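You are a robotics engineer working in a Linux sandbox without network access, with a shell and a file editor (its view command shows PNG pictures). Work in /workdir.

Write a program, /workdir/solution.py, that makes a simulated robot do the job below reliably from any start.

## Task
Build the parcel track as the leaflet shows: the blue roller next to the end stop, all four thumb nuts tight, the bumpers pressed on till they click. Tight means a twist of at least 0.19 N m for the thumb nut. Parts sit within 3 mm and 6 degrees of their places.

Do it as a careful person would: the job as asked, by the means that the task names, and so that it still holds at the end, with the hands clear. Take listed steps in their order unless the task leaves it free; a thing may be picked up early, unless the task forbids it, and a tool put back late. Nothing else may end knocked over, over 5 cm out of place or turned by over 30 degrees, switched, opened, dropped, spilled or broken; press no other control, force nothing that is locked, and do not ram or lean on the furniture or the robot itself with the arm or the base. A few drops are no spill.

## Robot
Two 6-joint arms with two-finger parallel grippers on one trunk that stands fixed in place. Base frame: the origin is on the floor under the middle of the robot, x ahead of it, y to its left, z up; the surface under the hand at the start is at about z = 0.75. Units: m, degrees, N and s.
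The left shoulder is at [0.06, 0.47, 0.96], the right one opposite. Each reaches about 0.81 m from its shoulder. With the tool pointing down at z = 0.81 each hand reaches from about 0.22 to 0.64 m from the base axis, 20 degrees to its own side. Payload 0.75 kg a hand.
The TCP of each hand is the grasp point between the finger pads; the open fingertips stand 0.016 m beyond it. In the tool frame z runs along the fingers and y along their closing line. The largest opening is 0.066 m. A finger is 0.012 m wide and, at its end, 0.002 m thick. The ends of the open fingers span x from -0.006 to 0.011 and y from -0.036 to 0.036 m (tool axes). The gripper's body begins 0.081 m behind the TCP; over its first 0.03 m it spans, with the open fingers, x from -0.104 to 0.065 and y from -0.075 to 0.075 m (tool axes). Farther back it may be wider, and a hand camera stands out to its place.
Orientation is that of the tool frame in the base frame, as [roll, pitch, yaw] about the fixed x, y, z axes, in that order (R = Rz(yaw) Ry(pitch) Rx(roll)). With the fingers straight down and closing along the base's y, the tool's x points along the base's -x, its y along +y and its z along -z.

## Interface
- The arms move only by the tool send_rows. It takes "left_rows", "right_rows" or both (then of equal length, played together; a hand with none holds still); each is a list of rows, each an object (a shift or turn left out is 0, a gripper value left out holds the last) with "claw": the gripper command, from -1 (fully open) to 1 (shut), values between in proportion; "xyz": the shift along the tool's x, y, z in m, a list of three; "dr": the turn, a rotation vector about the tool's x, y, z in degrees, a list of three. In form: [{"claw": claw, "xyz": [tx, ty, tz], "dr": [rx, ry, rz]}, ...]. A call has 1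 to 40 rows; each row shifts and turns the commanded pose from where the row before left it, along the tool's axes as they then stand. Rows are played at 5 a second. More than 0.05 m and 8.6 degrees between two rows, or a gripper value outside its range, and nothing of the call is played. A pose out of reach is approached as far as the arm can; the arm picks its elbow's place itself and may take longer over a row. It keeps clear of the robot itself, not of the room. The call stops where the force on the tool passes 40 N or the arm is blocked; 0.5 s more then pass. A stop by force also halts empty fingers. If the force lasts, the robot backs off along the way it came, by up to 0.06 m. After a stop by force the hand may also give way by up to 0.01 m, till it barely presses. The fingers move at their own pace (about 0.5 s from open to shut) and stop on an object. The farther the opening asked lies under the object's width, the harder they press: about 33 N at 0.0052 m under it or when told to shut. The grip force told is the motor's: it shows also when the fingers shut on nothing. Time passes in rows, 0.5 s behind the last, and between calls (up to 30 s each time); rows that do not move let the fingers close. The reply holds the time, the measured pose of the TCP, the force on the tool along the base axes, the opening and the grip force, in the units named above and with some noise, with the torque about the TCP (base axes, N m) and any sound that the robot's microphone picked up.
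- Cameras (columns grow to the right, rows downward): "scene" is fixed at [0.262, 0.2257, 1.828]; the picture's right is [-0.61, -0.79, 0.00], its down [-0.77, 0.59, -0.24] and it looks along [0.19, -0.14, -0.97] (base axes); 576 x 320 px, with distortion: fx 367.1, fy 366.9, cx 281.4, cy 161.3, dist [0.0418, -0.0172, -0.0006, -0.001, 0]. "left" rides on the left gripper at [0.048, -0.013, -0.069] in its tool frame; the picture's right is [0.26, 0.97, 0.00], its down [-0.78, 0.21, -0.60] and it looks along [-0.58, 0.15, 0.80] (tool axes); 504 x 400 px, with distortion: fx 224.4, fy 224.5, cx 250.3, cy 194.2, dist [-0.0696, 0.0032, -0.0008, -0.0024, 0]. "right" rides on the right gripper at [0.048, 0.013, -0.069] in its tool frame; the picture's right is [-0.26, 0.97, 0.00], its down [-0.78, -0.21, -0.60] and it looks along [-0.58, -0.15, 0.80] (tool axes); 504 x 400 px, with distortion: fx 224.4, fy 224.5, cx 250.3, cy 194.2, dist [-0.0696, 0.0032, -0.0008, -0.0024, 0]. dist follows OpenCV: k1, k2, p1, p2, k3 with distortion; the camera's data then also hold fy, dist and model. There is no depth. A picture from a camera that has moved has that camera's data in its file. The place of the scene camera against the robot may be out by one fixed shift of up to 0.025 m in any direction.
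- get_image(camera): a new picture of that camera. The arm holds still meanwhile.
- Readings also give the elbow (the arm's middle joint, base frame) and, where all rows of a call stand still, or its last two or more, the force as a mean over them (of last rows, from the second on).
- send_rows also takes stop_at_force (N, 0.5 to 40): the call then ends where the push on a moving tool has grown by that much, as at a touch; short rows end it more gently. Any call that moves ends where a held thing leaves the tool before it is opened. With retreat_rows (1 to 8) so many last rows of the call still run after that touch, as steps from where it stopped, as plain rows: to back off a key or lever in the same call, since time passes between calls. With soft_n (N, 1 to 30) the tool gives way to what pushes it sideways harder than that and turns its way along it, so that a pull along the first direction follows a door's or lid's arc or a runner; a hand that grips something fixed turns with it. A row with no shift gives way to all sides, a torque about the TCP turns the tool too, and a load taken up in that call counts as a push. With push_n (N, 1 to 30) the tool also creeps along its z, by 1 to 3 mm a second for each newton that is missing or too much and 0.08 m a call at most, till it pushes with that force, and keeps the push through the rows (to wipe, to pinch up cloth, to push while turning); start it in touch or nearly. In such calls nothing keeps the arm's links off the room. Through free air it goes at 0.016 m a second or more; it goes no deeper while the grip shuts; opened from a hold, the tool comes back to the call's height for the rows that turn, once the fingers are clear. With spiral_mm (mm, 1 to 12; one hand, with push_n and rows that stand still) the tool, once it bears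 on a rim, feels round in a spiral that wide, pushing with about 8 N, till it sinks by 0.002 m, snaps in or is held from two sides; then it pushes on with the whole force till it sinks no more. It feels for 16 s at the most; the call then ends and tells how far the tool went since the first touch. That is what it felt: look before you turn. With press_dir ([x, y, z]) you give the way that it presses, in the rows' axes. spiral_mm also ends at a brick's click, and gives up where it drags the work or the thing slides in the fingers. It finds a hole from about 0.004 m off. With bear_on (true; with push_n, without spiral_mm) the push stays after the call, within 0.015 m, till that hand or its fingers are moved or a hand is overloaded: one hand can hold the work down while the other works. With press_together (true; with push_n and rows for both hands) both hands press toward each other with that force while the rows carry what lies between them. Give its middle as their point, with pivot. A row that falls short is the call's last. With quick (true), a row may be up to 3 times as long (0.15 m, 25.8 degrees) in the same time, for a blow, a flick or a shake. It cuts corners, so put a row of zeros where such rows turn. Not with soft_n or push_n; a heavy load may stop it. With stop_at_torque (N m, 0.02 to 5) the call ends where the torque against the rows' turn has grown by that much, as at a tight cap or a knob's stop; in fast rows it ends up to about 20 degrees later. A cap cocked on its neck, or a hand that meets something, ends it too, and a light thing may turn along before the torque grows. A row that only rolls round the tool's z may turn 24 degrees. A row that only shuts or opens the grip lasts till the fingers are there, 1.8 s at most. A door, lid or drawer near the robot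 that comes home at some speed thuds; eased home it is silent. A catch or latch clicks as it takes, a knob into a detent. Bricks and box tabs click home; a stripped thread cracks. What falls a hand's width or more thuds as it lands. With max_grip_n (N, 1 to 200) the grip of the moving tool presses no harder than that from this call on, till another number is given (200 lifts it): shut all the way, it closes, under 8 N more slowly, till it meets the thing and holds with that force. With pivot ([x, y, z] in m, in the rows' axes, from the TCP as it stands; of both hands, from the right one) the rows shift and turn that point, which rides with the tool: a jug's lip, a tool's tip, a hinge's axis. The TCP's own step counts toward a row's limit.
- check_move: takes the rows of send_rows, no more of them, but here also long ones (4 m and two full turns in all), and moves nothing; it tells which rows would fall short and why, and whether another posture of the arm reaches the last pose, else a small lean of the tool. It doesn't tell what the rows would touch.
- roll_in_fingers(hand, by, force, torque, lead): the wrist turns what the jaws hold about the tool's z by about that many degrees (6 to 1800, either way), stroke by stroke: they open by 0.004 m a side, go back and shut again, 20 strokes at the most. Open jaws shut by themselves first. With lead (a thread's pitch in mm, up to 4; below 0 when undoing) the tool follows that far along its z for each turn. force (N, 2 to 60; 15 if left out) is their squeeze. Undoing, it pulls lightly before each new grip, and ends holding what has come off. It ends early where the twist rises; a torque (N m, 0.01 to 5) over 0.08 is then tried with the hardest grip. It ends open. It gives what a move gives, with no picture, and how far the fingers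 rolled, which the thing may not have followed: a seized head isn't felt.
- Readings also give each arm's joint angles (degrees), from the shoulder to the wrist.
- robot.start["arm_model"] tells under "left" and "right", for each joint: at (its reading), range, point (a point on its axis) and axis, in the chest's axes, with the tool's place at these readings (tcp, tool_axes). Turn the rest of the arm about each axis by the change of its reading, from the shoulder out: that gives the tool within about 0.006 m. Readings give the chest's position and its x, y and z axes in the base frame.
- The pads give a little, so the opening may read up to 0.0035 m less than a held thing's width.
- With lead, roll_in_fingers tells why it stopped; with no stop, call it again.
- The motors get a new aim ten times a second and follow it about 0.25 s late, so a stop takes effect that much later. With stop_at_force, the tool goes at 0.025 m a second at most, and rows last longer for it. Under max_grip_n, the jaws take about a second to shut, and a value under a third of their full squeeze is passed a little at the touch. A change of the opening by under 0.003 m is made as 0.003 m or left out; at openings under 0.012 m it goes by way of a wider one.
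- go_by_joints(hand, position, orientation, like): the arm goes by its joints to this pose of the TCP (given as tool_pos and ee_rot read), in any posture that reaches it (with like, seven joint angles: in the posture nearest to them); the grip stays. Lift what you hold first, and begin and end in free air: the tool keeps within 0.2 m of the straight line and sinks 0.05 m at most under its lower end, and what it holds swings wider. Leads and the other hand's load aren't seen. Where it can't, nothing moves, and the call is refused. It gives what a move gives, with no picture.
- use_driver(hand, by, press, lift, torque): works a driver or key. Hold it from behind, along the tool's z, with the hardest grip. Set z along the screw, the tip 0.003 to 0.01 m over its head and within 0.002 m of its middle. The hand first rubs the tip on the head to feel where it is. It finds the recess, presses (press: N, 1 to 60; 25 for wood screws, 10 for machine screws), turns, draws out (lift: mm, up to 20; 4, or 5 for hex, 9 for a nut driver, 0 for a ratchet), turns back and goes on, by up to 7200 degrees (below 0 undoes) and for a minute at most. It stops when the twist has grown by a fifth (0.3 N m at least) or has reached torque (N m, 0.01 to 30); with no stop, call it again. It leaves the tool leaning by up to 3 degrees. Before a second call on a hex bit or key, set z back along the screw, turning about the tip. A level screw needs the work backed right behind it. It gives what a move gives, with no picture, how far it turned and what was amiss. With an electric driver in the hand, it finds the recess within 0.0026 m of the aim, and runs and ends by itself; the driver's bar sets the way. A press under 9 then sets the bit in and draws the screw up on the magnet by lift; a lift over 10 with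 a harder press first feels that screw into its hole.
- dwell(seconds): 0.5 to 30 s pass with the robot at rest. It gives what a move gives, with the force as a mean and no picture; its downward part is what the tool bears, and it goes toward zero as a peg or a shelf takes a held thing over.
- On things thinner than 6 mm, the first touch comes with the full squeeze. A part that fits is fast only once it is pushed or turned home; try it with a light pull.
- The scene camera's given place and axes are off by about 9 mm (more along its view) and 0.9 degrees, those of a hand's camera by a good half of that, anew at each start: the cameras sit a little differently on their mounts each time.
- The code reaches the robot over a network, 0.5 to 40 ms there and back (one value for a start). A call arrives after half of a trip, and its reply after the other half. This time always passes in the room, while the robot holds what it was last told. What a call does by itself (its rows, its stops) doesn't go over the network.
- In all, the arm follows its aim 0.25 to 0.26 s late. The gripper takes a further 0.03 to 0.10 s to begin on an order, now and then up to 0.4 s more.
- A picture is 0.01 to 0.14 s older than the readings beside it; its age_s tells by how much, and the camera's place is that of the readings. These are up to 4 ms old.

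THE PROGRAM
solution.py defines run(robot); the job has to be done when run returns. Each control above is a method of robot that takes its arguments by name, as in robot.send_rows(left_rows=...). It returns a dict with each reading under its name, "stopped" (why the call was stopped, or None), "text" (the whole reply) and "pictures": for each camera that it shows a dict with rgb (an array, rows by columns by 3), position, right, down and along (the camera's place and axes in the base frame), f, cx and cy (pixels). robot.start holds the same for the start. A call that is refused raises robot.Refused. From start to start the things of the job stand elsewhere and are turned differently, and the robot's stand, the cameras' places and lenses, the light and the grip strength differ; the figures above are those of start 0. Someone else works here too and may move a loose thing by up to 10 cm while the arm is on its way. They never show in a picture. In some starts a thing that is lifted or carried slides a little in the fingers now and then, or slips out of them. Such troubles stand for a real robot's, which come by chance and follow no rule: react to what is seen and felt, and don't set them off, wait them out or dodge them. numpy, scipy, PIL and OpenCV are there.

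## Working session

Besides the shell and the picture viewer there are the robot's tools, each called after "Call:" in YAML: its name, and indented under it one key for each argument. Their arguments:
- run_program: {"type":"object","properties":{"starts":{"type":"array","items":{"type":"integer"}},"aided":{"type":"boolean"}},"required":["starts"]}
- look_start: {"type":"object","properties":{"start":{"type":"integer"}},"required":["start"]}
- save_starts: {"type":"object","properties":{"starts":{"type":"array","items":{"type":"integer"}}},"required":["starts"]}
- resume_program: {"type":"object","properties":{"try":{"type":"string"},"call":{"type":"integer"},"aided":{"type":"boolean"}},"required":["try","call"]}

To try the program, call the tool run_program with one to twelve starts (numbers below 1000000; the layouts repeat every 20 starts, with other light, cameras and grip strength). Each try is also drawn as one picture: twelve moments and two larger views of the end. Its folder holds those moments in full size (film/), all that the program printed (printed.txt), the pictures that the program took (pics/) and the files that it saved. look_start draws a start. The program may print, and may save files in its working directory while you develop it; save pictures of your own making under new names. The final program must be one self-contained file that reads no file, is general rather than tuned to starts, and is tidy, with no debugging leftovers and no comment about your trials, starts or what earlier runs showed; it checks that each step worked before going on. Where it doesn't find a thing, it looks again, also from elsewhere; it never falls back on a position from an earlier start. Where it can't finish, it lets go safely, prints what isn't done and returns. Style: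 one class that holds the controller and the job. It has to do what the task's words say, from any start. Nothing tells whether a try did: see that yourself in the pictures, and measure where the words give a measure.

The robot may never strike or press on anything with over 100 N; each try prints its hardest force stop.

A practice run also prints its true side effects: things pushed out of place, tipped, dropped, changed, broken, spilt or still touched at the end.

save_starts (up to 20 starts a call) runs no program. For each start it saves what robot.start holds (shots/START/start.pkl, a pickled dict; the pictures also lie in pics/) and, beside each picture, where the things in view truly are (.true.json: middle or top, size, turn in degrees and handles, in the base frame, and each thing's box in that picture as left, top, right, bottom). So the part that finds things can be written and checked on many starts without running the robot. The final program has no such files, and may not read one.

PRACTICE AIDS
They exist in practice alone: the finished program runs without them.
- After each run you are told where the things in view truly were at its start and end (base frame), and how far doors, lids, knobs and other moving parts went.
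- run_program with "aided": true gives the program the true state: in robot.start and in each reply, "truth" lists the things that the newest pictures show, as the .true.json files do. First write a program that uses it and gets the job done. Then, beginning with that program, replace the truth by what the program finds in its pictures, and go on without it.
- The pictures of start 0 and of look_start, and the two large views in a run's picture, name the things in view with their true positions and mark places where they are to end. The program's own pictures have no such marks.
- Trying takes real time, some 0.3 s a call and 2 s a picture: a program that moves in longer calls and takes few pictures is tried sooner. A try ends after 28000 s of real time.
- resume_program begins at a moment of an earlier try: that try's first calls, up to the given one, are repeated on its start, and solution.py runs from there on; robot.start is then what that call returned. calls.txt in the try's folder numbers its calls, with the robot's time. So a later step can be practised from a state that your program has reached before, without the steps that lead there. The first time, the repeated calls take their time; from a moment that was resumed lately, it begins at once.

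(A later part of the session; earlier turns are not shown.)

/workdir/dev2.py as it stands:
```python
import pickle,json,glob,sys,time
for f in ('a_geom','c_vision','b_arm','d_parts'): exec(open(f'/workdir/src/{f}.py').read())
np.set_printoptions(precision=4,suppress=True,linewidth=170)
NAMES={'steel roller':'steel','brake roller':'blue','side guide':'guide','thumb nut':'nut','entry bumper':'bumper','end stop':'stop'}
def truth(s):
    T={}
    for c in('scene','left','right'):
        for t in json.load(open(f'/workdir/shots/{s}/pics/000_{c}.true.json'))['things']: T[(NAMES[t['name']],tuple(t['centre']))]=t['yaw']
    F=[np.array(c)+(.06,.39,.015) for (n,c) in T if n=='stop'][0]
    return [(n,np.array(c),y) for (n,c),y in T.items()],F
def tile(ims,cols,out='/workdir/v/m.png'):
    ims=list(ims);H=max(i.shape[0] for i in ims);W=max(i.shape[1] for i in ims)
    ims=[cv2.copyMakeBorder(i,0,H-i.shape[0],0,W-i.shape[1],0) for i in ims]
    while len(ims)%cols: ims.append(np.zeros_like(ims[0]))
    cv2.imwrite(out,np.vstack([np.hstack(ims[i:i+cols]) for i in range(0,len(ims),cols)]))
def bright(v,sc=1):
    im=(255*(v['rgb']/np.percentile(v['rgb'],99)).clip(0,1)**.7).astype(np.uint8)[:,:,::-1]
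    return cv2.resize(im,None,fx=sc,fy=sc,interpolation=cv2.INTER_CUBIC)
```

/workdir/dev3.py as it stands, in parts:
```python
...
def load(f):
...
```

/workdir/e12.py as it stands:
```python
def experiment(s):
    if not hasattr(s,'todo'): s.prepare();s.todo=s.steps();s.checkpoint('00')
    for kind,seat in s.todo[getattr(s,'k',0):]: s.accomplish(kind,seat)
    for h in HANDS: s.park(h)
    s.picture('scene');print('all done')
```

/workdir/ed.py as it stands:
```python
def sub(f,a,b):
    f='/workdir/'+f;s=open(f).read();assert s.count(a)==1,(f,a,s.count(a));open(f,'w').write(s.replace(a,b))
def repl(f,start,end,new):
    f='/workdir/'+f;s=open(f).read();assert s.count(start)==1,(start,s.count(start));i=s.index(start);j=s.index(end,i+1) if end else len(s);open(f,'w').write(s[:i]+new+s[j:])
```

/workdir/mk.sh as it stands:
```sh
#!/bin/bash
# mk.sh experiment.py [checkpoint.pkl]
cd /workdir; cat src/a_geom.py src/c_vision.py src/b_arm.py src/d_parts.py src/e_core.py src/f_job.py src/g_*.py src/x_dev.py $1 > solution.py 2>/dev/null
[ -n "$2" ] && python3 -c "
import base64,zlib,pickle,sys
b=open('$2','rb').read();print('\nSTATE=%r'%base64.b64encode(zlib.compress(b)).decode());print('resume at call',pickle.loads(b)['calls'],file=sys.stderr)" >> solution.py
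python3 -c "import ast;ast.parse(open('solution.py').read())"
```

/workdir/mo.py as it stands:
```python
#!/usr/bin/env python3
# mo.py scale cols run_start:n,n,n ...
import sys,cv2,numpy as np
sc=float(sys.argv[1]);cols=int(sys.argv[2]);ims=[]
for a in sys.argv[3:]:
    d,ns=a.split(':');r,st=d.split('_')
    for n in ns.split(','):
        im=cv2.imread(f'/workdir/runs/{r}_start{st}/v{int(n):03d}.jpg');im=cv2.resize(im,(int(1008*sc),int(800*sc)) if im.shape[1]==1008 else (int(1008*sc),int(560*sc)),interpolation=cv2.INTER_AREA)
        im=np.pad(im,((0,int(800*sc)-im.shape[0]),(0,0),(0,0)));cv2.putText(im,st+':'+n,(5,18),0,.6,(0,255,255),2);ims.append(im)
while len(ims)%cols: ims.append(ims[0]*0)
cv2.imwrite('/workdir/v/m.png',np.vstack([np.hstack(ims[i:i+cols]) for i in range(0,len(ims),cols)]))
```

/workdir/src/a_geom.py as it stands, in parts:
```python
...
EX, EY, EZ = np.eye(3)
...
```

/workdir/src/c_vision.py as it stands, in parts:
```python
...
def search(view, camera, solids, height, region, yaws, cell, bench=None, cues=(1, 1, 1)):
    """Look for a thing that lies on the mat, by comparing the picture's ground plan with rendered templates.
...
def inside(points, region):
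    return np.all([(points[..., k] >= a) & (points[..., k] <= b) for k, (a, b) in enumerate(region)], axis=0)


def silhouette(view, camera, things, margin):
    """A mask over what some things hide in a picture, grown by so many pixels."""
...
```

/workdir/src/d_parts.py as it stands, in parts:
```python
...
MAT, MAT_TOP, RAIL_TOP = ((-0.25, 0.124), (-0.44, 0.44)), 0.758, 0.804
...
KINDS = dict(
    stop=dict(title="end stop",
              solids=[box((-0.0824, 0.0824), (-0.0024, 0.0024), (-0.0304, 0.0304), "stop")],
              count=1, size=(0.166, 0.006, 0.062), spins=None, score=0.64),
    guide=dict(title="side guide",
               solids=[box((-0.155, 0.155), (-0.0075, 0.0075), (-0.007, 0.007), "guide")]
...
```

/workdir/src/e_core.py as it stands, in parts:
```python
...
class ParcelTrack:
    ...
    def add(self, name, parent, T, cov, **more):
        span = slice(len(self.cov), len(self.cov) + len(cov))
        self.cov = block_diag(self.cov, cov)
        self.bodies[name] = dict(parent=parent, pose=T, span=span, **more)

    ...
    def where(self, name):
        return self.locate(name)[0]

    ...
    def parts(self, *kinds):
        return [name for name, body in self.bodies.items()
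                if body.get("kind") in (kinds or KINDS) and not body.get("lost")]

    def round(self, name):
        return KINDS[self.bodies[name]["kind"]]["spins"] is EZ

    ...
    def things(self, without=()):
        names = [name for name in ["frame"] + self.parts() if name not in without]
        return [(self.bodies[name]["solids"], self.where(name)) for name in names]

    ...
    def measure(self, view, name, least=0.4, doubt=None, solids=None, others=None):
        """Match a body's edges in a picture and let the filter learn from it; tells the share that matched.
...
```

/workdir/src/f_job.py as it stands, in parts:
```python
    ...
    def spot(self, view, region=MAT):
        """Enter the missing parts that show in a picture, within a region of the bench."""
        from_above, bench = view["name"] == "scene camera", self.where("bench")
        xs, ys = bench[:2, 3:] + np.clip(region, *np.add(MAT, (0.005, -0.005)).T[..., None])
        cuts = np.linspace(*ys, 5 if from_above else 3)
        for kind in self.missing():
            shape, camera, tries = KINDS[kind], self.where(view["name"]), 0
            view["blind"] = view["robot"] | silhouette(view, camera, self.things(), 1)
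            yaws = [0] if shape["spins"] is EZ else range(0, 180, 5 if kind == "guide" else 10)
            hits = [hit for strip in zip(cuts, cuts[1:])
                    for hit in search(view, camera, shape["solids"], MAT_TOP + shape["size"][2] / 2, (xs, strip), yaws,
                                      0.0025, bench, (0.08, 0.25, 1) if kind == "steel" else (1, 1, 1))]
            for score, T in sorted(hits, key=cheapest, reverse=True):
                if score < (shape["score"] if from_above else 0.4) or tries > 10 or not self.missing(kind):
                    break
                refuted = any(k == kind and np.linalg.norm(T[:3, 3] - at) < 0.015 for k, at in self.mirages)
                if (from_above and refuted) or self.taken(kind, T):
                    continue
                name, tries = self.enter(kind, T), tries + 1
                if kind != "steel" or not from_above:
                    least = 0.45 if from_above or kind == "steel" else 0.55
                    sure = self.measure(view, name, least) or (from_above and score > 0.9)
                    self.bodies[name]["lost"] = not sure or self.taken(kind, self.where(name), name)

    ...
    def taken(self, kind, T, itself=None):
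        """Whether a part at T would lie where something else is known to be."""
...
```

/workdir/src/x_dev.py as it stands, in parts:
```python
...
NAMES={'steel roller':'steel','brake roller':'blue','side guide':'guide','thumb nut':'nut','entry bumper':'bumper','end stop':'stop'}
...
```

```bash
cd /workdir && export OMP_NUM_THREADS=1; cat > t82.py <<'EOF'
from dev3 import *
r='runs/028_start108';tour=list(itertools.product((0.33, 0.11, -0.33, -0.11), (-0.17, 0.02)))
for n,(y,x) in zip(range(16,22),tour):
    s,v=load(r+'/v%03d.pkl'%n);s.measure(v,'frame');cam=s.where(v['name']);B=s.where('bench')
    for p in s.parts(): s.bodies[p]['lost']=True
    xs,ys=B[:2,3:]+np.clip(np.add.outer((x,y),(-.14,.14)),*np.add(MAT,(.005,-.005)).T[...,None]);cuts=np.linspace(*ys,3)
    v['blind']=v['robot']|silhouette(v,cam,s.things(),1);out=[]
    for kind,sh in KINDS.items():
        yaws=[0] if sh['spins'] is EZ else range(0,180,5 if kind=='guide' else 10)
        hits=sorted([h for st in zip(cuts,cuts[1:]) for h in search(v,cam,sh['solids'],MAT_TOP+sh['size'][2]/2,(xs,st),yaws,.0025,B,(.08,.25,1) if kind=='steel' else (1,1,1))],key=cheapest,reverse=True)
        tr=[np.array(t['centre']) for t in s.truth if NAMES.get(t['name'])==kind];d=lambda T:min([np.linalg.norm((T[:3,3]-c)[:2]) for c in tr]+[9])
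        t=[round(float(max([sc for sc,T in hits if np.linalg.norm((T[:3,3]-c)[:2])<.02]+[0])),2) for c in tr if inside(c,(xs,ys))];f=[round(float(sc),2) for sc,T in hits if d(T)>max(.025,sh['size'][0]*.6) and not s.taken(kind,T)][:1]
        out.append('%s T%s F%s'%(kind,t,f))
    print(n,*out)
EOF
python3 t82.py; ./mo.py 0.5 3 028_108:16,17,19,20,21,15
```

```text
16 stop T[] F[] guide T[] F[] blue T[0.87] F[] steel T[0.53, 0.61, 0.74] F[] bumper T[] F[0.28] nut T[] F[0.67]
17 stop T[] F[] guide T[] F[] blue T[0.0] F[] steel T[0.7, 0.77, 0.85, 0.64] F[] bumper T[] F[] nut T[] F[0.64]
18 stop T[] F[0.32] guide T[0.97, 0.73] F[] blue T[] F[] steel T[] F[] bumper T[] F[0.63] nut T[] F[0.26]
19 stop T[] F[0.57] guide T[] F[] blue T[] F[] steel T[] F[] bumper T[] F[] nut T[] F[]
20 stop T[0.0] F[] guide T[] F[0.38] blue T[] F[] steel T[] F[0.34] bumper T[] F[0.7] nut T[0.0, 0.82, 0.87] F[0.57]
21 stop T[0.84] F[0.54] guide T[] F[0.45] blue T[] F[] steel T[] F[0.41] bumper T[0.89, 0.92] F[0.69] nut T[0.93, 0.89, 0.0, 0.0] F[0.36]
```

View /workdir/v/m.png

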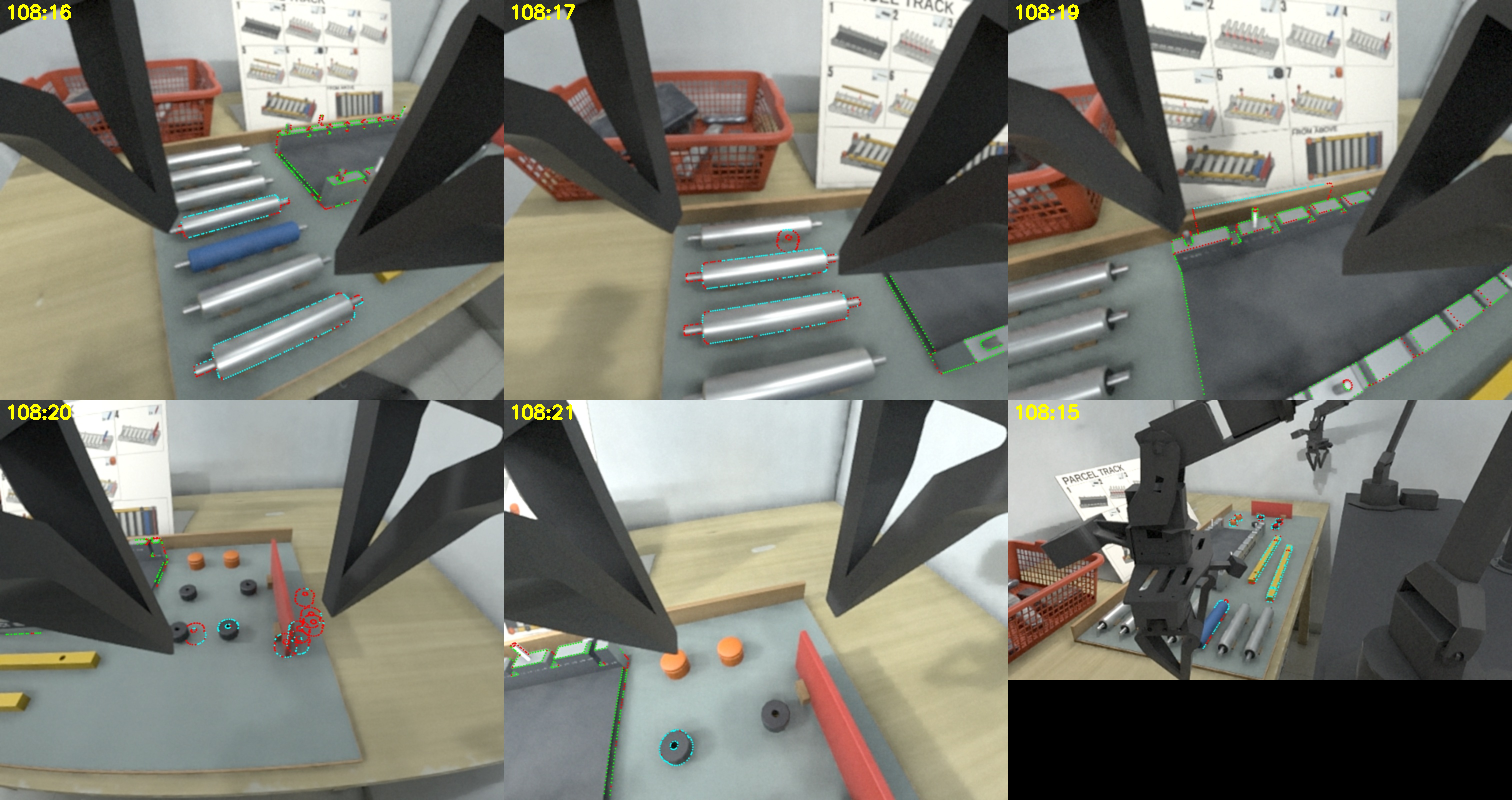

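```bash
cd /workdir && python3 - <<'EOF'
from ed import *
sub('src/f_job.py','''if score < (shape["score"] if from_above else 0.4) or tries''','''if score < shape["score"] - 0.03 * (not from_above) or tries''')
EOF
./mk.sh e12.py
```

```text
(no output)
```

Call:
run_program:
  starts: [108,119,121,122,124,125,126,127,130,136,135,128]
  aided: true

```text
start 108: the program ran to its end; ended at 2161 s after 993 calls; force stops 0; side effects: none; picture: runs/029_start108/film.png
truly, at the start (base frame, m): steel roller middle [0.499, 0.295, 0.771], turned 0.0 degrees; steel roller middle [0.295, 0.295, 0.771], turned 0.0 degrees; steel roller middle [0.55, 0.295, 0.771], turned 0.0 degrees; steel roller middle [0.346, 0.295, 0.771], turned 0.0 degrees; steel roller middle [0.601, 0.295, 0.771], turned 0.0 degrees; steel roller middle [0.448, 0.295, 0.771], turned 0.0 degrees; brake roller middle [0.397, 0.295, 0.771], turned 0.0 degrees; end stop middle [0.45, -0.43, 0.789], turned -90.0 degrees; side guide middle [0.372, -0.05, 0.765], turned -90.0 degrees; side guide middle [0.314, 0.014, 0.765], turned -88.0 degrees; entry bumper middle [0.565, -0.3, 0.769], turned -90.0 degrees; thumb nut middle [0.48, -0.3, 0.767], turned -90.0 degrees; thumb nut middle [0.484, -0.389, 0.767], turned 141.0 degrees; entry bumper middle [0.565, -0.362, 0.769], turned -90.0 degrees; thumb nut middle [0.405, -0.3, 0.767], turned -90.0 degrees; thumb nut middle [0.405, -0.362, 0.767], turned -90.0 degrees
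truly, at the end (base frame, m): steel roller middle [0.509, 0.051, 0.796], turned -91.0 degrees; steel roller middle [0.508, -0.041, 0.796], turned -91.0 degrees; steel roller middle [0.51, 0.097, 0.796], turned -91.0 degrees; steel roller middle [0.508, -0.087, 0.796], turned -91.0 degrees; steel roller middle [0.506, -0.132, 0.796], turned 89.0 degrees; steel roller middle [0.506, 0.005, 0.796], turned -91.0 degrees; brake roller middle [0.506, -0.178, 0.796], turned 89.0 degrees; end stop middle [0.504, -0.223, 0.809], turned -91.0 degrees; side guide middle [0.583, -0.041, 0.811], turned -91.0 degrees; side guide middle [0.43, -0.039, 0.811], turned -91.0 degrees; entry bumper middle [0.434, 0.144, 0.815], turned -93.0 degrees; thumb nut middle [0.429, -0.155, 0.827], turned -64.0 degrees; thumb nut middle [0.433, 0.075, 0.827], turned -143.0 degrees; entry bumper middle [0.586, 0.142, 0.815], turned -122.0 degrees; thumb nut middle [0.581, -0.157, 0.827], turned -11.0 degrees; thumb nut middle [0.585, 0.073, 0.827], turned -76.0 degrees
truly, parts that move: right drawer of the table slides from 0 (shut) to 310 (open) mm: 0 at the start, 0 to 0 on the way, 0 at the end; left drawer of the table slides from 0 (shut) to 310 (open) mm: 0 at the start, 0 to 0 on the way, 0 at the end
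all done

start 119: the program ran to its end; ended at 1846 s after 834 calls; force stops 0; side effects: none; picture: runs/029_start119/film.png
truly, at the start (base frame, m): steel roller middle [0.499, 0.395, 0.771], turned 0.0 degrees; steel roller middle [0.295, 0.395, 0.771], turned 0.0 degrees; steel roller middle [0.55, 0.395, 0.771], turned 0.0 degrees; steel roller middle [0.346, 0.395, 0.771], turned 0.0 degrees; steel roller middle [0.601, 0.395, 0.771], turned 0.0 degrees; steel roller middle [0.448, 0.395, 0.771], turned 0.0 degrees; brake roller middle [0.397, 0.395, 0.771], turned 0.0 degrees; end stop middle [0.45, -0.33, 0.789], turned -90.0 degrees; side guide middle [0.372, 0.05, 0.765], turned -90.0 degrees; side guide middle [0.316, 0.07, 0.765], turned -90.0 degrees; entry bumper middle [0.565, -0.2, 0.769], turned -90.0 degrees; thumb nut middle [0.48, -0.2, 0.767], turned -90.0 degrees; thumb nut middle [0.48, -0.262, 0.767], turned -90.0 degrees; entry bumper middle [0.568, -0.293, 0.769], turned 108.0 degrees; thumb nut middle [0.405, -0.2, 0.767], turned -90.0 degrees; thumb nut middle [0.387, -0.291, 0.767], turned 146.0 degrees
truly, at the end (base frame, m): steel roller middle [0.508, 0.105, 0.796], turned -91.0 degrees; steel roller middle [0.507, 0.013, 0.796], turned -91.0 degrees; steel roller middle [0.509, 0.15, 0.796], turned -91.0 degrees; steel roller middle [0.508, -0.033, 0.796], turned -91.0 degrees; steel roller middle [0.508, 0.196, 0.796], turned -91.0 degrees; steel roller middle [0.509, 0.058, 0.796], turned -91.0 degrees; brake roller middle [0.508, -0.079, 0.796], turned -91.0 degrees; end stop middle [0.507, -0.123, 0.809], turned -91.0 degrees; side guide middle [0.584, 0.058, 0.811], turned -90.0 degrees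; side guide middle [0.431, 0.06, 0.811], turned -90.0 degrees; entry bumper middle [0.585, 0.242, 0.815], turned -83.0 degrees; thumb nut middle [0.43, -0.056, 0.827], turned -51.0 degrees; thumb nut middle [0.585, 0.173, 0.827], turned -43.0 degrees; entry bumper middle [0.433, 0.243, 0.815], turned 71.0 degrees; thumb nut middle [0.582, -0.057, 0.827], turned -169.0 degrees; thumb nut middle [0.433, 0.174, 0.827], turned 168.0 degrees
all done

start 121: the program ran to its end; ended at 2221 s after 1013 calls; force stops 0; side effects: none; picture: runs/029_start121/film.png
truly, at the start (base frame, m): steel roller middle [0.549, 0.245, 0.771], turned 0.0 degrees; steel roller middle [0.345, 0.245, 0.771], turned 0.0 degrees; steel roller middle [0.6, 0.245, 0.771], turned 0.0 degrees; steel roller middle [0.396, 0.245, 0.771], turned 0.0 degrees; steel roller middle [0.651, 0.245, 0.771], turned 0.0 degrees; steel roller middle [0.498, 0.245, 0.771], turned 0.0 degrees; brake roller middle [0.447, 0.245, 0.771], turned 0.0 degrees; end stop middle [0.5, -0.48, 0.789], turned -90.0 degrees; side guide middle [0.422, -0.1, 0.765], turned -90.0 degrees; side guide middle [0.337, -0.092, 0.765], turned 97.0 degrees; entry bumper middle [0.615, -0.35, 0.769], turned -90.0 degrees; thumb nut middle [0.53, -0.35, 0.767], turned -90.0 degrees; thumb nut middle [0.53, -0.412, 0.767], turned -90.0 degrees; entry bumper middle [0.615, -0.412, 0.769], turned -90.0 degrees; thumb nut middle [0.455, -0.35, 0.767], turned -90.0 degrees; thumb nut middle [0.426, -0.443, 0.767], turned 25.0 degrees
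truly, at the end (base frame, m): steel roller middle [0.561, -0.09, 0.796], turned 90.0 degrees; steel roller middle [0.56, 0.001, 0.796], turned -90.0 degrees; steel roller middle [0.561, -0.136, 0.796], turned 90.0 degrees; steel roller middle [0.56, -0.044, 0.796], turned -90.0 degrees; steel roller middle [0.561, -0.182, 0.796], turned 90.0 degrees; steel roller middle [0.559, 0.048, 0.796], turned -90.0 degrees; brake roller middle [0.56, -0.228, 0.796], turned 90.0 degrees; end stop middle [0.56, -0.272, 0.809], turned -90.0 degrees; side guide middle [0.637, -0.09, 0.811], turned -90.0 degrees; side guide middle [0.484, -0.09, 0.811], turned 90.0 degrees; entry bumper middle [0.636, 0.094, 0.815], turned -46.0 degrees; thumb nut middle [0.483, -0.205, 0.827], turned -60.0 degrees; thumb nut middle [0.636, 0.025, 0.827], turned -52.0 degrees; entry bumper middle [0.484, 0.094, 0.815], turned -85.0 degrees; thumb nut middle [0.635, -0.205, 0.827], turned 0.0 degrees; thumb nut middle [0.484, 0.025, 0.827], turned 89.0 degrees
all done

start 122: the program ran to its end; ended at 3015 s after 1666 calls; force stops 0; side effects: rt nut00 is still touched; picture: runs/029_start122/film.png
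truly, at the start (base frame, m): steel roller middle [0.599, 0.295, 0.771], turned 0.0 degrees; steel roller middle [0.395, 0.295, 0.771], turned 0.0 degrees; steel roller middle [0.65, 0.295, 0.771], turned 0.0 degrees; steel roller middle [0.446, 0.295, 0.771], turned 0.0 degrees; steel roller middle [0.701, 0.295, 0.771], turned 0.0 degrees; steel roller middle [0.548, 0.295, 0.771], turned 0.0 degrees; brake roller middle [0.497, 0.295, 0.771], turned 0.0 degrees; end stop middle [0.55, -0.43, 0.789], turned -90.0 degrees; side guide middle [0.472, -0.05, 0.765], turned -90.0 degrees; side guide middle [0.416, -0.03, 0.765], turned -90.0 degrees; entry bumper middle [0.665, -0.3, 0.769], turned -90.0 degrees; thumb nut middle [0.58, -0.3, 0.767], turned -90.0 degrees; thumb nut middle [0.58, -0.362, 0.767], turned -90.0 degrees; entry bumper middle [0.665, -0.362, 0.769], turned -90.0 degrees; thumb nut middle [0.505, -0.3, 0.767], turned -90.0 degrees; thumb nut middle [0.489, -0.384, 0.767], turned -19.0 degrees
truly, at the end (base frame, m): steel roller middle [0.612, -0.041, 0.796], turned -90.0 degrees; steel roller middle [0.61, 0.052, 0.796], turned -90.0 degrees; steel roller middle [0.612, -0.087, 0.796], turned -90.0 degrees; steel roller middle [0.611, 0.006, 0.796], turned -90.0 degrees; steel roller middle [0.61, -0.133, 0.796], turned -90.0 degrees; steel roller middle [0.612, 0.098, 0.796], turned -90.0 degrees; brake roller middle [0.61, -0.178, 0.796], turned -90.0 degrees; end stop middle [0.61, -0.223, 0.809], turned -90.0 degrees; side guide middle [0.688, -0.041, 0.811], turned -90.0 degrees; side guide middle [0.534, -0.041, 0.811], turned -90.0 degrees; entry bumper middle [0.666, -0.3, 0.769], turned -90.0 degrees; thumb nut middle [0.535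, 0.076, 0.845], turned -2.0 degrees; thumb nut middle [0.687, 0.074, 0.827], turned 20.0 degrees; entry bumper middle [0.666, -0.362, 0.769], turned -90.0 degrees; thumb nut middle [0.686, -0.156, 0.827], turned -144.0 degrees; thumb nut middle [0.534, -0.155, 0.827], turned -9.0 degrees
SystemError: too many

start 124: the program ran to its end; ended at 1809 s after 825 calls; force stops 0; side effects: none; picture: runs/029_start124/film.png
truly, at the start (base frame, m): steel roller middle [0.499, 0.345, 0.771], turned 0.0 degrees; steel roller middle [0.295, 0.345, 0.771], turned 0.0 degrees; steel roller middle [0.55, 0.345, 0.771], turned 0.0 degrees; steel roller middle [0.346, 0.345, 0.771], turned 0.0 degrees; steel roller middle [0.601, 0.345, 0.771], turned 0.0 degrees; steel roller middle [0.448, 0.345, 0.771], turned 0.0 degrees; brake roller middle [0.397, 0.345, 0.771], turned 0.0 degrees; end stop middle [0.45, -0.38, 0.789], turned -90.0 degrees; side guide middle [0.372, 0.0, 0.765], turned -90.0 degrees; side guide middle [0.316, 0.02, 0.765], turned -90.0 degrees; entry bumper middle [0.565, -0.25, 0.769], turned -90.0 degrees; thumb nut middle [0.48, -0.25, 0.767], turned -90.0 degrees; thumb nut middle [0.48, -0.312, 0.767], turned -90.0 degrees; entry bumper middle [0.562, -0.3, 0.769], turned 101.0 degrees; thumb nut middle [0.405, -0.25, 0.767], turned -90.0 degrees; thumb nut middle [0.335, -0.327, 0.767], turned -102.0 degrees
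truly, at the end (base frame, m): steel roller middle [0.51, 0.055, 0.796], turned -90.0 degrees; steel roller middle [0.51, -0.036, 0.796], turned -90.0 degrees; steel roller middle [0.51, 0.102, 0.796], turned -90.0 degrees; steel roller middle [0.508, -0.082, 0.796], turned -90.0 degrees; steel roller middle [0.51, 0.147, 0.796], turned -90.0 degrees; steel roller middle [0.511, 0.01, 0.796], turned -90.0 degrees; brake roller middle [0.51, -0.128, 0.796], turned -90.0 degrees; end stop middle [0.509, -0.172, 0.809], turned -90.0 degrees; side guide middle [0.585, 0.01, 0.811], turned -90.0 degrees; side guide middle [0.434, 0.01, 0.811], turned -90.0 degrees; entry bumper middle [0.586, 0.194, 0.815], turned -123.0 degrees; thumb nut middle [0.433, -0.105, 0.827], turned -60.0 degrees; thumb nut middle [0.434, 0.125, 0.827], turned -44.0 degrees; entry bumper middle [0.434, 0.194, 0.815], turned 70.0 degrees; thumb nut middle [0.585, -0.105, 0.827], turned -147.0 degrees; thumb nut middle [0.586, 0.125, 0.827], turned -44.0 degrees
all done

start 125: the program ran to its end; ended at 2271 s after 1131 calls; force stops 0; side effects: none; picture: runs/029_start125/film.png
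truly, at the start (base frame, m): steel roller middle [0.599, 0.345, 0.771], turned 0.0 degrees; steel roller middle [0.395, 0.345, 0.771], turned 0.0 degrees; steel roller middle [0.65, 0.345, 0.771], turned 0.0 degrees; steel roller middle [0.446, 0.345, 0.771], turned 0.0 degrees; steel roller middle [0.701, 0.345, 0.771], turned 0.0 degrees; steel roller middle [0.548, 0.345, 0.771], turned 0.0 degrees; brake roller middle [0.497, 0.345, 0.771], turned 0.0 degrees; end stop middle [0.55, -0.38, 0.789], turned -90.0 degrees; side guide middle [0.472, 0.0, 0.765], turned -90.0 degrees; side guide middle [0.416, 0.02, 0.765], turned -90.0 degrees; entry bumper middle [0.665, -0.25, 0.769], turned -90.0 degrees; thumb nut middle [0.58, -0.25, 0.767], turned -90.0 degrees; thumb nut middle [0.58, -0.312, 0.767], turned -90.0 degrees; entry bumper middle [0.665, -0.312, 0.769], turned -90.0 degrees; thumb nut middle [0.505, -0.25, 0.767], turned -90.0 degrees; thumb nut middle [0.452, -0.327, 0.767], turned -167.0 degrees
truly, at the end (base frame, m): steel roller middle [0.606, 0.148, 0.796], turned -90.0 degrees; steel roller middle [0.607, 0.057, 0.796], turned -89.0 degrees; steel roller middle [0.606, -0.035, 0.796], turned -89.0 degrees; steel roller middle [0.607, 0.011, 0.796], turned -89.0 degrees; steel roller middle [0.609, -0.081, 0.796], turned -89.0 degrees; steel roller middle [0.605, 0.102, 0.796], turned -90.0 degrees; brake roller middle [0.609, -0.127, 0.796], turned -89.0 degrees; end stop middle [0.608, -0.171, 0.809], turned -89.0 degrees; side guide middle [0.531, 0.009, 0.811], turned -89.0 degrees; side guide middle [0.683, 0.012, 0.811], turned -89.0 degrees; entry bumper middle [0.68, 0.196, 0.815], turned -109.0 degrees; thumb nut middle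 [0.531, -0.105, 0.827], turned -67.0 degrees; thumb nut middle [0.529, 0.125, 0.827], turned 0.0 degrees; entry bumper middle [0.528, 0.194, 0.815], turned -54.0 degrees; thumb nut middle [0.683, -0.103, 0.827], turned -4.0 degrees; thumb nut middle [0.681, 0.127, 0.827], turned -47.0 degrees
all done

start 126: the program ran to its end; ended at 1837 s after 829 calls; force stops 0; side effects: none; picture: runs/029_start126/film.png
truly, at the start (base frame, m): steel roller middle [0.499, 0.395, 0.771], turned 0.0 degrees; steel roller middle [0.295, 0.395, 0.771], turned 0.0 degrees; steel roller middle [0.55, 0.395, 0.771], turned 0.0 degrees; steel roller middle [0.346, 0.395, 0.771], turned 0.0 degrees; steel roller middle [0.601, 0.395, 0.771], turned 0.0 degrees; steel roller middle [0.448, 0.395, 0.771], turned 0.0 degrees; brake roller middle [0.397, 0.395, 0.771], turned 0.0 degrees; end stop middle [0.45, -0.33, 0.789], turned -90.0 degrees; side guide middle [0.372, 0.05, 0.765], turned -90.0 degrees; side guide middle [0.316, 0.07, 0.765], turned -90.0 degrees; entry bumper middle [0.565, -0.2, 0.769], turned -90.0 degrees; thumb nut middle [0.48, -0.2, 0.767], turned -90.0 degrees; thumb nut middle [0.48, -0.262, 0.767], turned -90.0 degrees; entry bumper middle [0.565, -0.262, 0.769], turned -90.0 degrees; thumb nut middle [0.405, -0.2, 0.767], turned -90.0 degrees; thumb nut middle [0.315, -0.275, 0.767], turned -66.0 degrees
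truly, at the end (base frame, m): steel roller middle [0.507, 0.105, 0.796], turned -90.0 degrees; steel roller middle [0.508, 0.013, 0.796], turned -90.0 degrees; steel roller middle [0.508, 0.151, 0.796], turned -90.0 degrees; steel roller middle [0.51, -0.033, 0.796], turned -90.0 degrees; steel roller middle [0.507, 0.197, 0.796], turned -90.0 degrees; steel roller middle [0.508, 0.059, 0.796], turned -90.0 degrees; brake roller middle [0.509, -0.078, 0.796], turned 90.0 degrees; end stop middle [0.509, -0.123, 0.809], turned -90.0 degrees; side guide middle [0.584, 0.06, 0.811], turned -90.0 degrees; side guide middle [0.432, 0.06, 0.811], turned -90.0 degrees; entry bumper middle [0.584, 0.243, 0.815], turned -27.0 degrees; thumb nut middle [0.432, -0.055, 0.827], turned -65.0 degrees; thumb nut middle [0.432, 0.175, 0.827], turned 3.0 degrees; entry bumper middle [0.432, 0.244, 0.815], turned -78.0 degrees; thumb nut middle [0.584, -0.056, 0.827], turned -15.0 degrees; thumb nut middle [0.584, 0.174, 0.827], turned -4.0 degrees
all done

start 127: the program ran to its end; ended at 1836 s after 834 calls; force stops 0; side effects: none; picture: runs/029_start127/film.png
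truly, at the start (base frame, m): steel roller middle [0.449, 0.295, 0.771], turned 0.0 degrees; steel roller middle [0.245, 0.295, 0.771], turned 0.0 degrees; steel roller middle [0.5, 0.295, 0.771], turned 0.0 degrees; steel roller middle [0.296, 0.295, 0.771], turned 0.0 degrees; steel roller middle [0.551, 0.295, 0.771], turned 0.0 degrees; steel roller middle [0.398, 0.295, 0.771], turned 0.0 degrees; brake roller middle [0.347, 0.295, 0.771], turned 0.0 degrees; end stop middle [0.4, -0.43, 0.789], turned -90.0 degrees; side guide middle [0.322, -0.05, 0.765], turned -90.0 degrees; side guide middle [0.234, -0.07, 0.765], turned -83.0 degrees; entry bumper middle [0.515, -0.3, 0.769], turned -90.0 degrees; thumb nut middle [0.43, -0.3, 0.767], turned -90.0 degrees; thumb nut middle [0.432, -0.385, 0.767], turned 170.0 degrees; entry bumper middle [0.515, -0.362, 0.769], turned -90.0 degrees; thumb nut middle [0.355, -0.3, 0.767], turned -90.0 degrees; thumb nut middle [0.321, -0.382, 0.767], turned 34.0 degrees
truly, at the end (base frame, m): steel roller middle [0.459, 0.052, 0.796], turned -90.0 degrees; steel roller middle [0.459, -0.04, 0.796], turned -90.0 degrees; steel roller middle [0.459, 0.098, 0.796], turned -90.0 degrees; steel roller middle [0.458, -0.086, 0.796], turned -90.0 degrees; steel roller middle [0.46, -0.132, 0.796], turned 90.0 degrees; steel roller middle [0.459, 0.007, 0.796], turned -90.0 degrees; brake roller middle [0.46, -0.178, 0.796], turned -90.0 degrees; end stop middle [0.46, -0.222, 0.809], turned -90.0 degrees; side guide middle [0.534, -0.039, 0.811], turned -90.0 degrees; side guide middle [0.383, -0.04, 0.811], turned -90.0 degrees; entry bumper middle [0.535, 0.144, 0.815], turned -53.0 degrees; thumb nut middle [0.383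, -0.155, 0.827], turned -55.0 degrees; thumb nut middle [0.383, 0.075, 0.827], turned -178.0 degrees; entry bumper middle [0.383, 0.144, 0.815], turned -138.0 degrees; thumb nut middle [0.535, -0.155, 0.827], turned -158.0 degrees; thumb nut middle [0.535, 0.075, 0.827], turned 166.0 degrees
all done

start 130: the program ran to its end; ended at 1805 s after 833 calls; force stops 0; side effects: none; picture: runs/029_start130/film.png
truly, at the start (base frame, m): steel roller middle [0.449, 0.395, 0.771], turned 0.0 degrees; steel roller middle [0.245, 0.395, 0.771], turned 0.0 degrees; steel roller middle [0.5, 0.395, 0.771], turned 0.0 degrees; steel roller middle [0.296, 0.395, 0.771], turned 0.0 degrees; steel roller middle [0.551, 0.395, 0.771], turned 0.0 degrees; steel roller middle [0.398, 0.395, 0.771], turned 0.0 degrees; brake roller middle [0.347, 0.395, 0.771], turned 0.0 degrees; end stop middle [0.4, -0.33, 0.789], turned -90.0 degrees; side guide middle [0.322, 0.05, 0.765], turned -90.0 degrees; side guide middle [0.247, 0.03, 0.765], turned -88.0 degrees; entry bumper middle [0.515, -0.2, 0.769], turned -90.0 degrees; thumb nut middle [0.43, -0.2, 0.767], turned -90.0 degrees; thumb nut middle [0.43, -0.262, 0.767], turned -90.0 degrees; entry bumper middle [0.518, -0.31, 0.769], turned 176.0 degrees; thumb nut middle [0.355, -0.2, 0.767], turned -90.0 degrees; thumb nut middle [0.272, -0.288, 0.767], turned 25.0 degrees
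truly, at the end (base frame, m): steel roller middle [0.459, 0.106, 0.796], turned -91.0 degrees; steel roller middle [0.46, 0.014, 0.796], turned -90.0 degrees; steel roller middle [0.461, 0.152, 0.796], turned -91.0 degrees; steel roller middle [0.459, -0.033, 0.796], turned 90.0 degrees; steel roller middle [0.461, 0.198, 0.796], turned -90.0 degrees; steel roller middle [0.459, 0.06, 0.796], turned -90.0 degrees; brake roller middle [0.458, -0.078, 0.796], turned -90.0 degrees; end stop middle [0.458, -0.122, 0.809], turned -90.0 degrees; side guide middle [0.535, 0.06, 0.811], turned -91.0 degrees; side guide middle [0.383, 0.06, 0.811], turned -90.0 degrees; entry bumper middle [0.536, 0.244, 0.815], turned -60.0 degrees; thumb nut middle [0.382, -0.054, 0.827], turned -61.0 degrees; thumb nut middle [0.535, 0.175, 0.827], turned 8.0 degrees; entry bumper middle [0.384, 0.245, 0.815], turned 144.0 degrees; thumb nut middle [0.534, -0.055, 0.827], turned -52.0 degrees; thumb nut middle [0.383, 0.176, 0.827], turned 51.0 degrees
all done

start 136: the program ran to its end; ended at 1999 s after 938 calls; force stops 0; side effects: none; picture: runs/029_start136/film.png
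truly, at the start (base frame, m): steel roller middle [0.549, 0.395, 0.771], turned 0.0 degrees; steel roller middle [0.345, 0.395, 0.771], turned 0.0 degrees; steel roller middle [0.6, 0.395, 0.771], turned 0.0 degrees; steel roller middle [0.396, 0.395, 0.771], turned 0.0 degrees; steel roller middle [0.651, 0.395, 0.771], turned 0.0 degrees; steel roller middle [0.498, 0.395, 0.771], turned 0.0 degrees; brake roller middle [0.447, 0.395, 0.771], turned 0.0 degrees; end stop middle [0.5, -0.33, 0.789], turned -90.0 degrees; side guide middle [0.422, 0.05, 0.765], turned -90.0 degrees; side guide middle [0.366, 0.07, 0.765], turned -90.0 degrees; entry bumper middle [0.615, -0.2, 0.769], turned -90.0 degrees; thumb nut middle [0.53, -0.2, 0.767], turned -90.0 degrees; thumb nut middle [0.53, -0.262, 0.767], turned -90.0 degrees; entry bumper middle [0.615, -0.262, 0.769], turned -90.0 degrees; thumb nut middle [0.455, -0.2, 0.767], turned -90.0 degrees; thumb nut middle [0.455, -0.262, 0.767], turned -90.0 degrees
truly, at the end (base frame, m): steel roller middle [0.558, 0.106, 0.796], turned -90.0 degrees; steel roller middle [0.559, 0.014, 0.796], turned -90.0 degrees; steel roller middle [0.558, 0.152, 0.796], turned -90.0 degrees; steel roller middle [0.56, -0.032, 0.796], turned -90.0 degrees; steel roller middle [0.558, 0.198, 0.796], turned -90.0 degrees; steel roller middle [0.559, 0.06, 0.796], turned -90.0 degrees; brake roller middle [0.56, -0.077, 0.796], turned -90.0 degrees; end stop middle [0.56, -0.121, 0.809], turned -90.0 degrees; side guide middle [0.635, 0.06, 0.811], turned -90.0 degrees; side guide middle [0.483, 0.061, 0.811], turned -90.0 degrees; entry bumper middle [0.635, 0.244, 0.815], turned -60.0 degrees; thumb nut middle [0.483, -0.055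, 0.827], turned -69.0 degrees; thumb nut middle [0.483, 0.175, 0.827], turned -66.0 degrees; entry bumper middle [0.483, 0.244, 0.815], turned -25.0 degrees; thumb nut middle [0.635, -0.055, 0.827], turned -11.0 degrees; thumb nut middle [0.635, 0.175, 0.827], turned -18.0 degrees
all done

start 135: the program ran to its end; ended at 2226 s after 1188 calls; force stops 1, the hardest at 40 N; side effects: none; picture: runs/029_start135/film.png
truly, at the start (base frame, m): steel roller middle [0.599, 0.395, 0.771], turned 0.0 degrees; steel roller middle [0.395, 0.395, 0.771], turned 0.0 degrees; steel roller middle [0.65, 0.395, 0.771], turned 0.0 degrees; steel roller middle [0.446, 0.395, 0.771], turned 0.0 degrees; steel roller middle [0.701, 0.395, 0.771], turned 0.0 degrees; steel roller middle [0.548, 0.395, 0.771], turned 0.0 degrees; brake roller middle [0.497, 0.395, 0.771], turned 0.0 degrees; end stop middle [0.55, -0.33, 0.789], turned -90.0 degrees; side guide middle [0.472, 0.05, 0.765], turned -90.0 degrees; side guide middle [0.388, -0.057, 0.765], turned 96.0 degrees; entry bumper middle [0.665, -0.2, 0.769], turned -90.0 degrees; thumb nut middle [0.58, -0.2, 0.767], turned -90.0 degrees; thumb nut middle [0.58, -0.262, 0.767], turned -90.0 degrees; entry bumper middle [0.665, -0.262, 0.769], turned -90.0 degrees; thumb nut middle [0.505, -0.2, 0.767], turned -90.0 degrees; thumb nut middle [0.47, -0.277, 0.767], turned -32.0 degrees
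truly, at the end (base frame, m): steel roller middle [0.608, 0.151, 0.796], turned -91.0 degrees; steel roller middle [0.607, 0.059, 0.796], turned -91.0 degrees; steel roller middle [0.609, 0.196, 0.796], turned -91.0 degrees; steel roller middle [0.608, 0.013, 0.796], turned -91.0 degrees; steel roller middle [0.607, -0.033, 0.796], turned -91.0 degrees; steel roller middle [0.61, 0.105, 0.796], turned -91.0 degrees; brake roller middle [0.608, -0.079, 0.796], turned -90.0 degrees; end stop middle [0.606, -0.123, 0.809], turned -91.0 degrees; side guide middle [0.685, 0.059, 0.811], turned -91.0 degrees; side guide middle [0.532, 0.06, 0.811], turned 89.0 degrees; entry bumper middle [0.665, -0.2, 0.769], turned -90.0 degrees; thumb nut middle [0.682, -0.057, 0.827], turned 180.0 degrees; thumb nut middle [0.53, -0.055, 0.827], turned -26.0 degrees; entry bumper middle [0.665, -0.262, 0.769], turned -90.0 degrees; thumb nut middle [0.555, -0.055, 0.781], turned 3.0 degrees; thumb nut middle [0.551, -0.056, 0.804], turned 138.0 degrees
SystemError: too many

start 128: the program ran to its end; ended at 1914 s after 881 calls; force stops 0; side effects: none; picture: runs/029_start128/film.png
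truly, at the start (base frame, m): steel roller middle [0.499, 0.295, 0.771], turned 0.0 degrees; steel roller middle [0.295, 0.295, 0.771], turned 0.0 degrees; steel roller middle [0.55, 0.295, 0.771], turned 0.0 degrees; steel roller middle [0.346, 0.295, 0.771], turned 0.0 degrees; steel roller middle [0.601, 0.295, 0.771], turned 0.0 degrees; steel roller middle [0.448, 0.295, 0.771], turned 0.0 degrees; brake roller middle [0.397, 0.295, 0.771], turned 0.0 degrees; end stop middle [0.45, -0.43, 0.789], turned -90.0 degrees; side guide middle [0.372, -0.05, 0.765], turned -90.0 degrees; side guide middle [0.314, 0.014, 0.765], turned -88.0 degrees; entry bumper middle [0.565, -0.3, 0.769], turned -90.0 degrees; thumb nut middle [0.48, -0.3, 0.767], turned -90.0 degrees; thumb nut middle [0.484, -0.389, 0.767], turned 141.0 degrees; entry bumper middle [0.565, -0.362, 0.769], turned -90.0 degrees; thumb nut middle [0.405, -0.3, 0.767], turned -90.0 degrees; thumb nut middle [0.405, -0.362, 0.767], turned -90.0 degrees
truly, at the end (base frame, m): steel roller middle [0.511, 0.052, 0.796], turned -90.0 degrees; steel roller middle [0.511, -0.04, 0.796], turned -90.0 degrees; steel roller middle [0.51, 0.098, 0.796], turned -90.0 degrees; steel roller middle [0.509, -0.086, 0.796], turned -90.0 degrees; steel roller middle [0.509, -0.132, 0.796], turned 90.0 degrees; steel roller middle [0.509, 0.007, 0.796], turned -90.0 degrees; brake roller middle [0.511, -0.177, 0.796], turned 90.0 degrees; end stop middle [0.51, -0.222, 0.809], turned -90.0 degrees; side guide middle [0.586, -0.041, 0.811], turned -90.0 degrees; side guide middle [0.434, -0.039, 0.811], turned -90.0 degrees; entry bumper middle [0.586, 0.144, 0.815], turned -133.0 degrees; thumb nut middle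 [0.434, -0.155, 0.827], turned -64.0 degrees; thumb nut middle [0.434, 0.075, 0.827], turned -117.0 degrees; entry bumper middle [0.434, 0.144, 0.815], turned -81.0 degrees; thumb nut middle [0.586, -0.155, 0.827], turned -11.0 degrees; thumb nut middle [0.586, 0.075, 0.827], turned -63.0 degrees
all done
```

```bash
cd /workdir; cp -r src src_bak7; ./sm.py 029
```

```text
== 108 st2+28 st4+27 st3+28 st6+27 st5+27 st1+48 bl1+40 
   FAIL@278 8 stop stop 1 is not where it was [fit_long, fetch, pick, seize]
    
   FAIL@291 8 stop stop 1 is not where it was [fit_long, fetch, pick, seize]
    
   FAIL@304 8 stop stop 1 is not where it was [fit_long, fetch, pick, seize]
    
   FAIL@317 8 stop stop 1 is not where it was [fit_long, fetch, pick, seize]
    st1+111 gu1+23 gu2+30 nu1+115 nu4+90 nu2+123 nu3+108 bu1+46 
   FAIL@925 16 bumper bumper 2 is not where it was [fit_bumper, take, pick, seize]
    bu2+73
    * shifted 1 340st
== 119 st6+25 st5+27 st4+26 st3+28 st2+32 st1+26 bl1+45 st1+28 gu2+31 gu1+28 nu3+123 nu2+87 nu1+104 nu4+101 bu2+44 bu1+43
== 121 st6+28 st5+38 st3+24 st4+52 st2+62 st1+40 bl1+41 st1+37 gu1+36 gu2+28 nu2+120 nu3+89 nu1+173 nu4+114 bu2+46 bu1+47
    * shifted 5 161st 230st 323st 370gu 982bu
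== 122 st5+32 st6+39 st4+28 st2+80 st3+46 st1+38 bl1+40 st1+25 gu1+42 gu2+24 nu3+153 
   FAIL@589 12 nut nut 1 is not where it was [fit_nut, take, pick, seize]
    nu2+97 nu1+208 
   FAIL@945 14 nut no thumb nut is to be found [choose]
    
   FAIL@1096 14 nut nut 4 does not take on its stud [fit_nut, start_nut]
    
   FAIL@1210 14 nut nut 4 does not take on its stud [fit_nut, start_nut]
    
   FAIL@1324 14 nut nut 4 does not take on its stud [fit_nut, start_nut]
    
   FAIL@1440 14 nut nut 4 does not take on its stud [fit_nut, start_nut]
    
   FAIL@1552 14 nut nut 4 does not take on its stud [fit_nut, start_nut]
    
   FAIL@1666 14 nut nut 4 does not take on its stud [fit_nut, start_nut]
   
    * shifted 2 984nu 990nu
== 124 st5+29 st6+32 st4+28 st3+25 st2+30 st1+29 bl1+40 st1+24 gu2+33 gu1+26 nu4+98 nu3+90 nu2+110 nu1+101 bu2+47 bu1+45
    * shifted 2 191st 208st
== 125 st5+27 st6+42 st4+27 st3+30 st2+38 st1+44 bl1+46 st1+83 
   FAIL@381 9 guide the right arm was stopped: the held thing left the tool [fit_long, fetch, pick, glide, drive, drive, send, send]
    gu1+54 gu2+39 nu3+180 nu4+99 nu1+183 nu2+107 bu2+43 bu1+51
    * shifted 1 319st
    * the held thing left the tool; the commanded pose i 1 381
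== 126 st5+30 st6+27 st2+28 st3+24 st4+24 st1+28 bl1+36 st1+35 gu2+23 gu1+26 nu4+128 nu3+85 nu2+102 nu1+100 bu2+48 bu1+49
    * the arm can't take that pose from this posture 1 728
== 127 st4+32 st6+26 st5+27 st3+25 st2+27 st1+40 bl1+39 st1+32 gu1+32 gu2+25 nu3+86 nu1+85 nu2+109 nu4+108 bu2+52 bu1+53
== 128 st5+28 st6+27 st4+28 st3+26 st2+25 st1+38 bl1+43 st1+32 gu1+30 gu2+26 nu2+93 nu1+108 nu3+125 nu4+122 bu2+46 bu1+46
    * shifted 1 282st
== 130 st5+52 st6+27 st4+28 st2+28 st3+27 st1+25 bl1+39 st1+40 gu1+22 gu2+27 nu2+98 nu1+89 nu3+100 nu4+101 bu1+46 bu2+46
== 135 st6+41 st5+28 st4+24 st3+38 st2+28 st1+50 bl1+47 st1+33 gu1+40 gu2+31 
   FAIL@426 11 nut the right arm cannot reach there [fit_nut, start_nut, swing, reach]
    nu1+397 
   FAIL@824 12 nut nut 4 is not between the fingers [fit_nut, screw]
    
   FAIL@837 12 nut nut 4 is not where it was [fit_nut, seize]
    
   FAIL@865 12 nut nut 2 is not between the fingers [fit_nut, screw]
    
   FAIL@878 12 nut nut 2 is not where it was [fit_nut, seize]
    nu2+214 
   FAIL@1064 13 nut no thumb nut is to be found [choose]
    
   FAIL@1126 13 nut no thumb nut is to be found [choose]
    
   FAIL@1188 13 nut no thumb nut is to be found [choose]
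   
    * the force on the tool passed its limit at # N (the 1 416
    * shifted 4 420nu 433nu 833nu 835nu
== 136 st4+25 st5+30 st6+30 st3+28 st2+31 st1+27 bl1+38 st1+32 gu2+41 gu1+56 nu4+149 nu3+89 nu1+117 nu2+104 bu2+52 bu1+51
```

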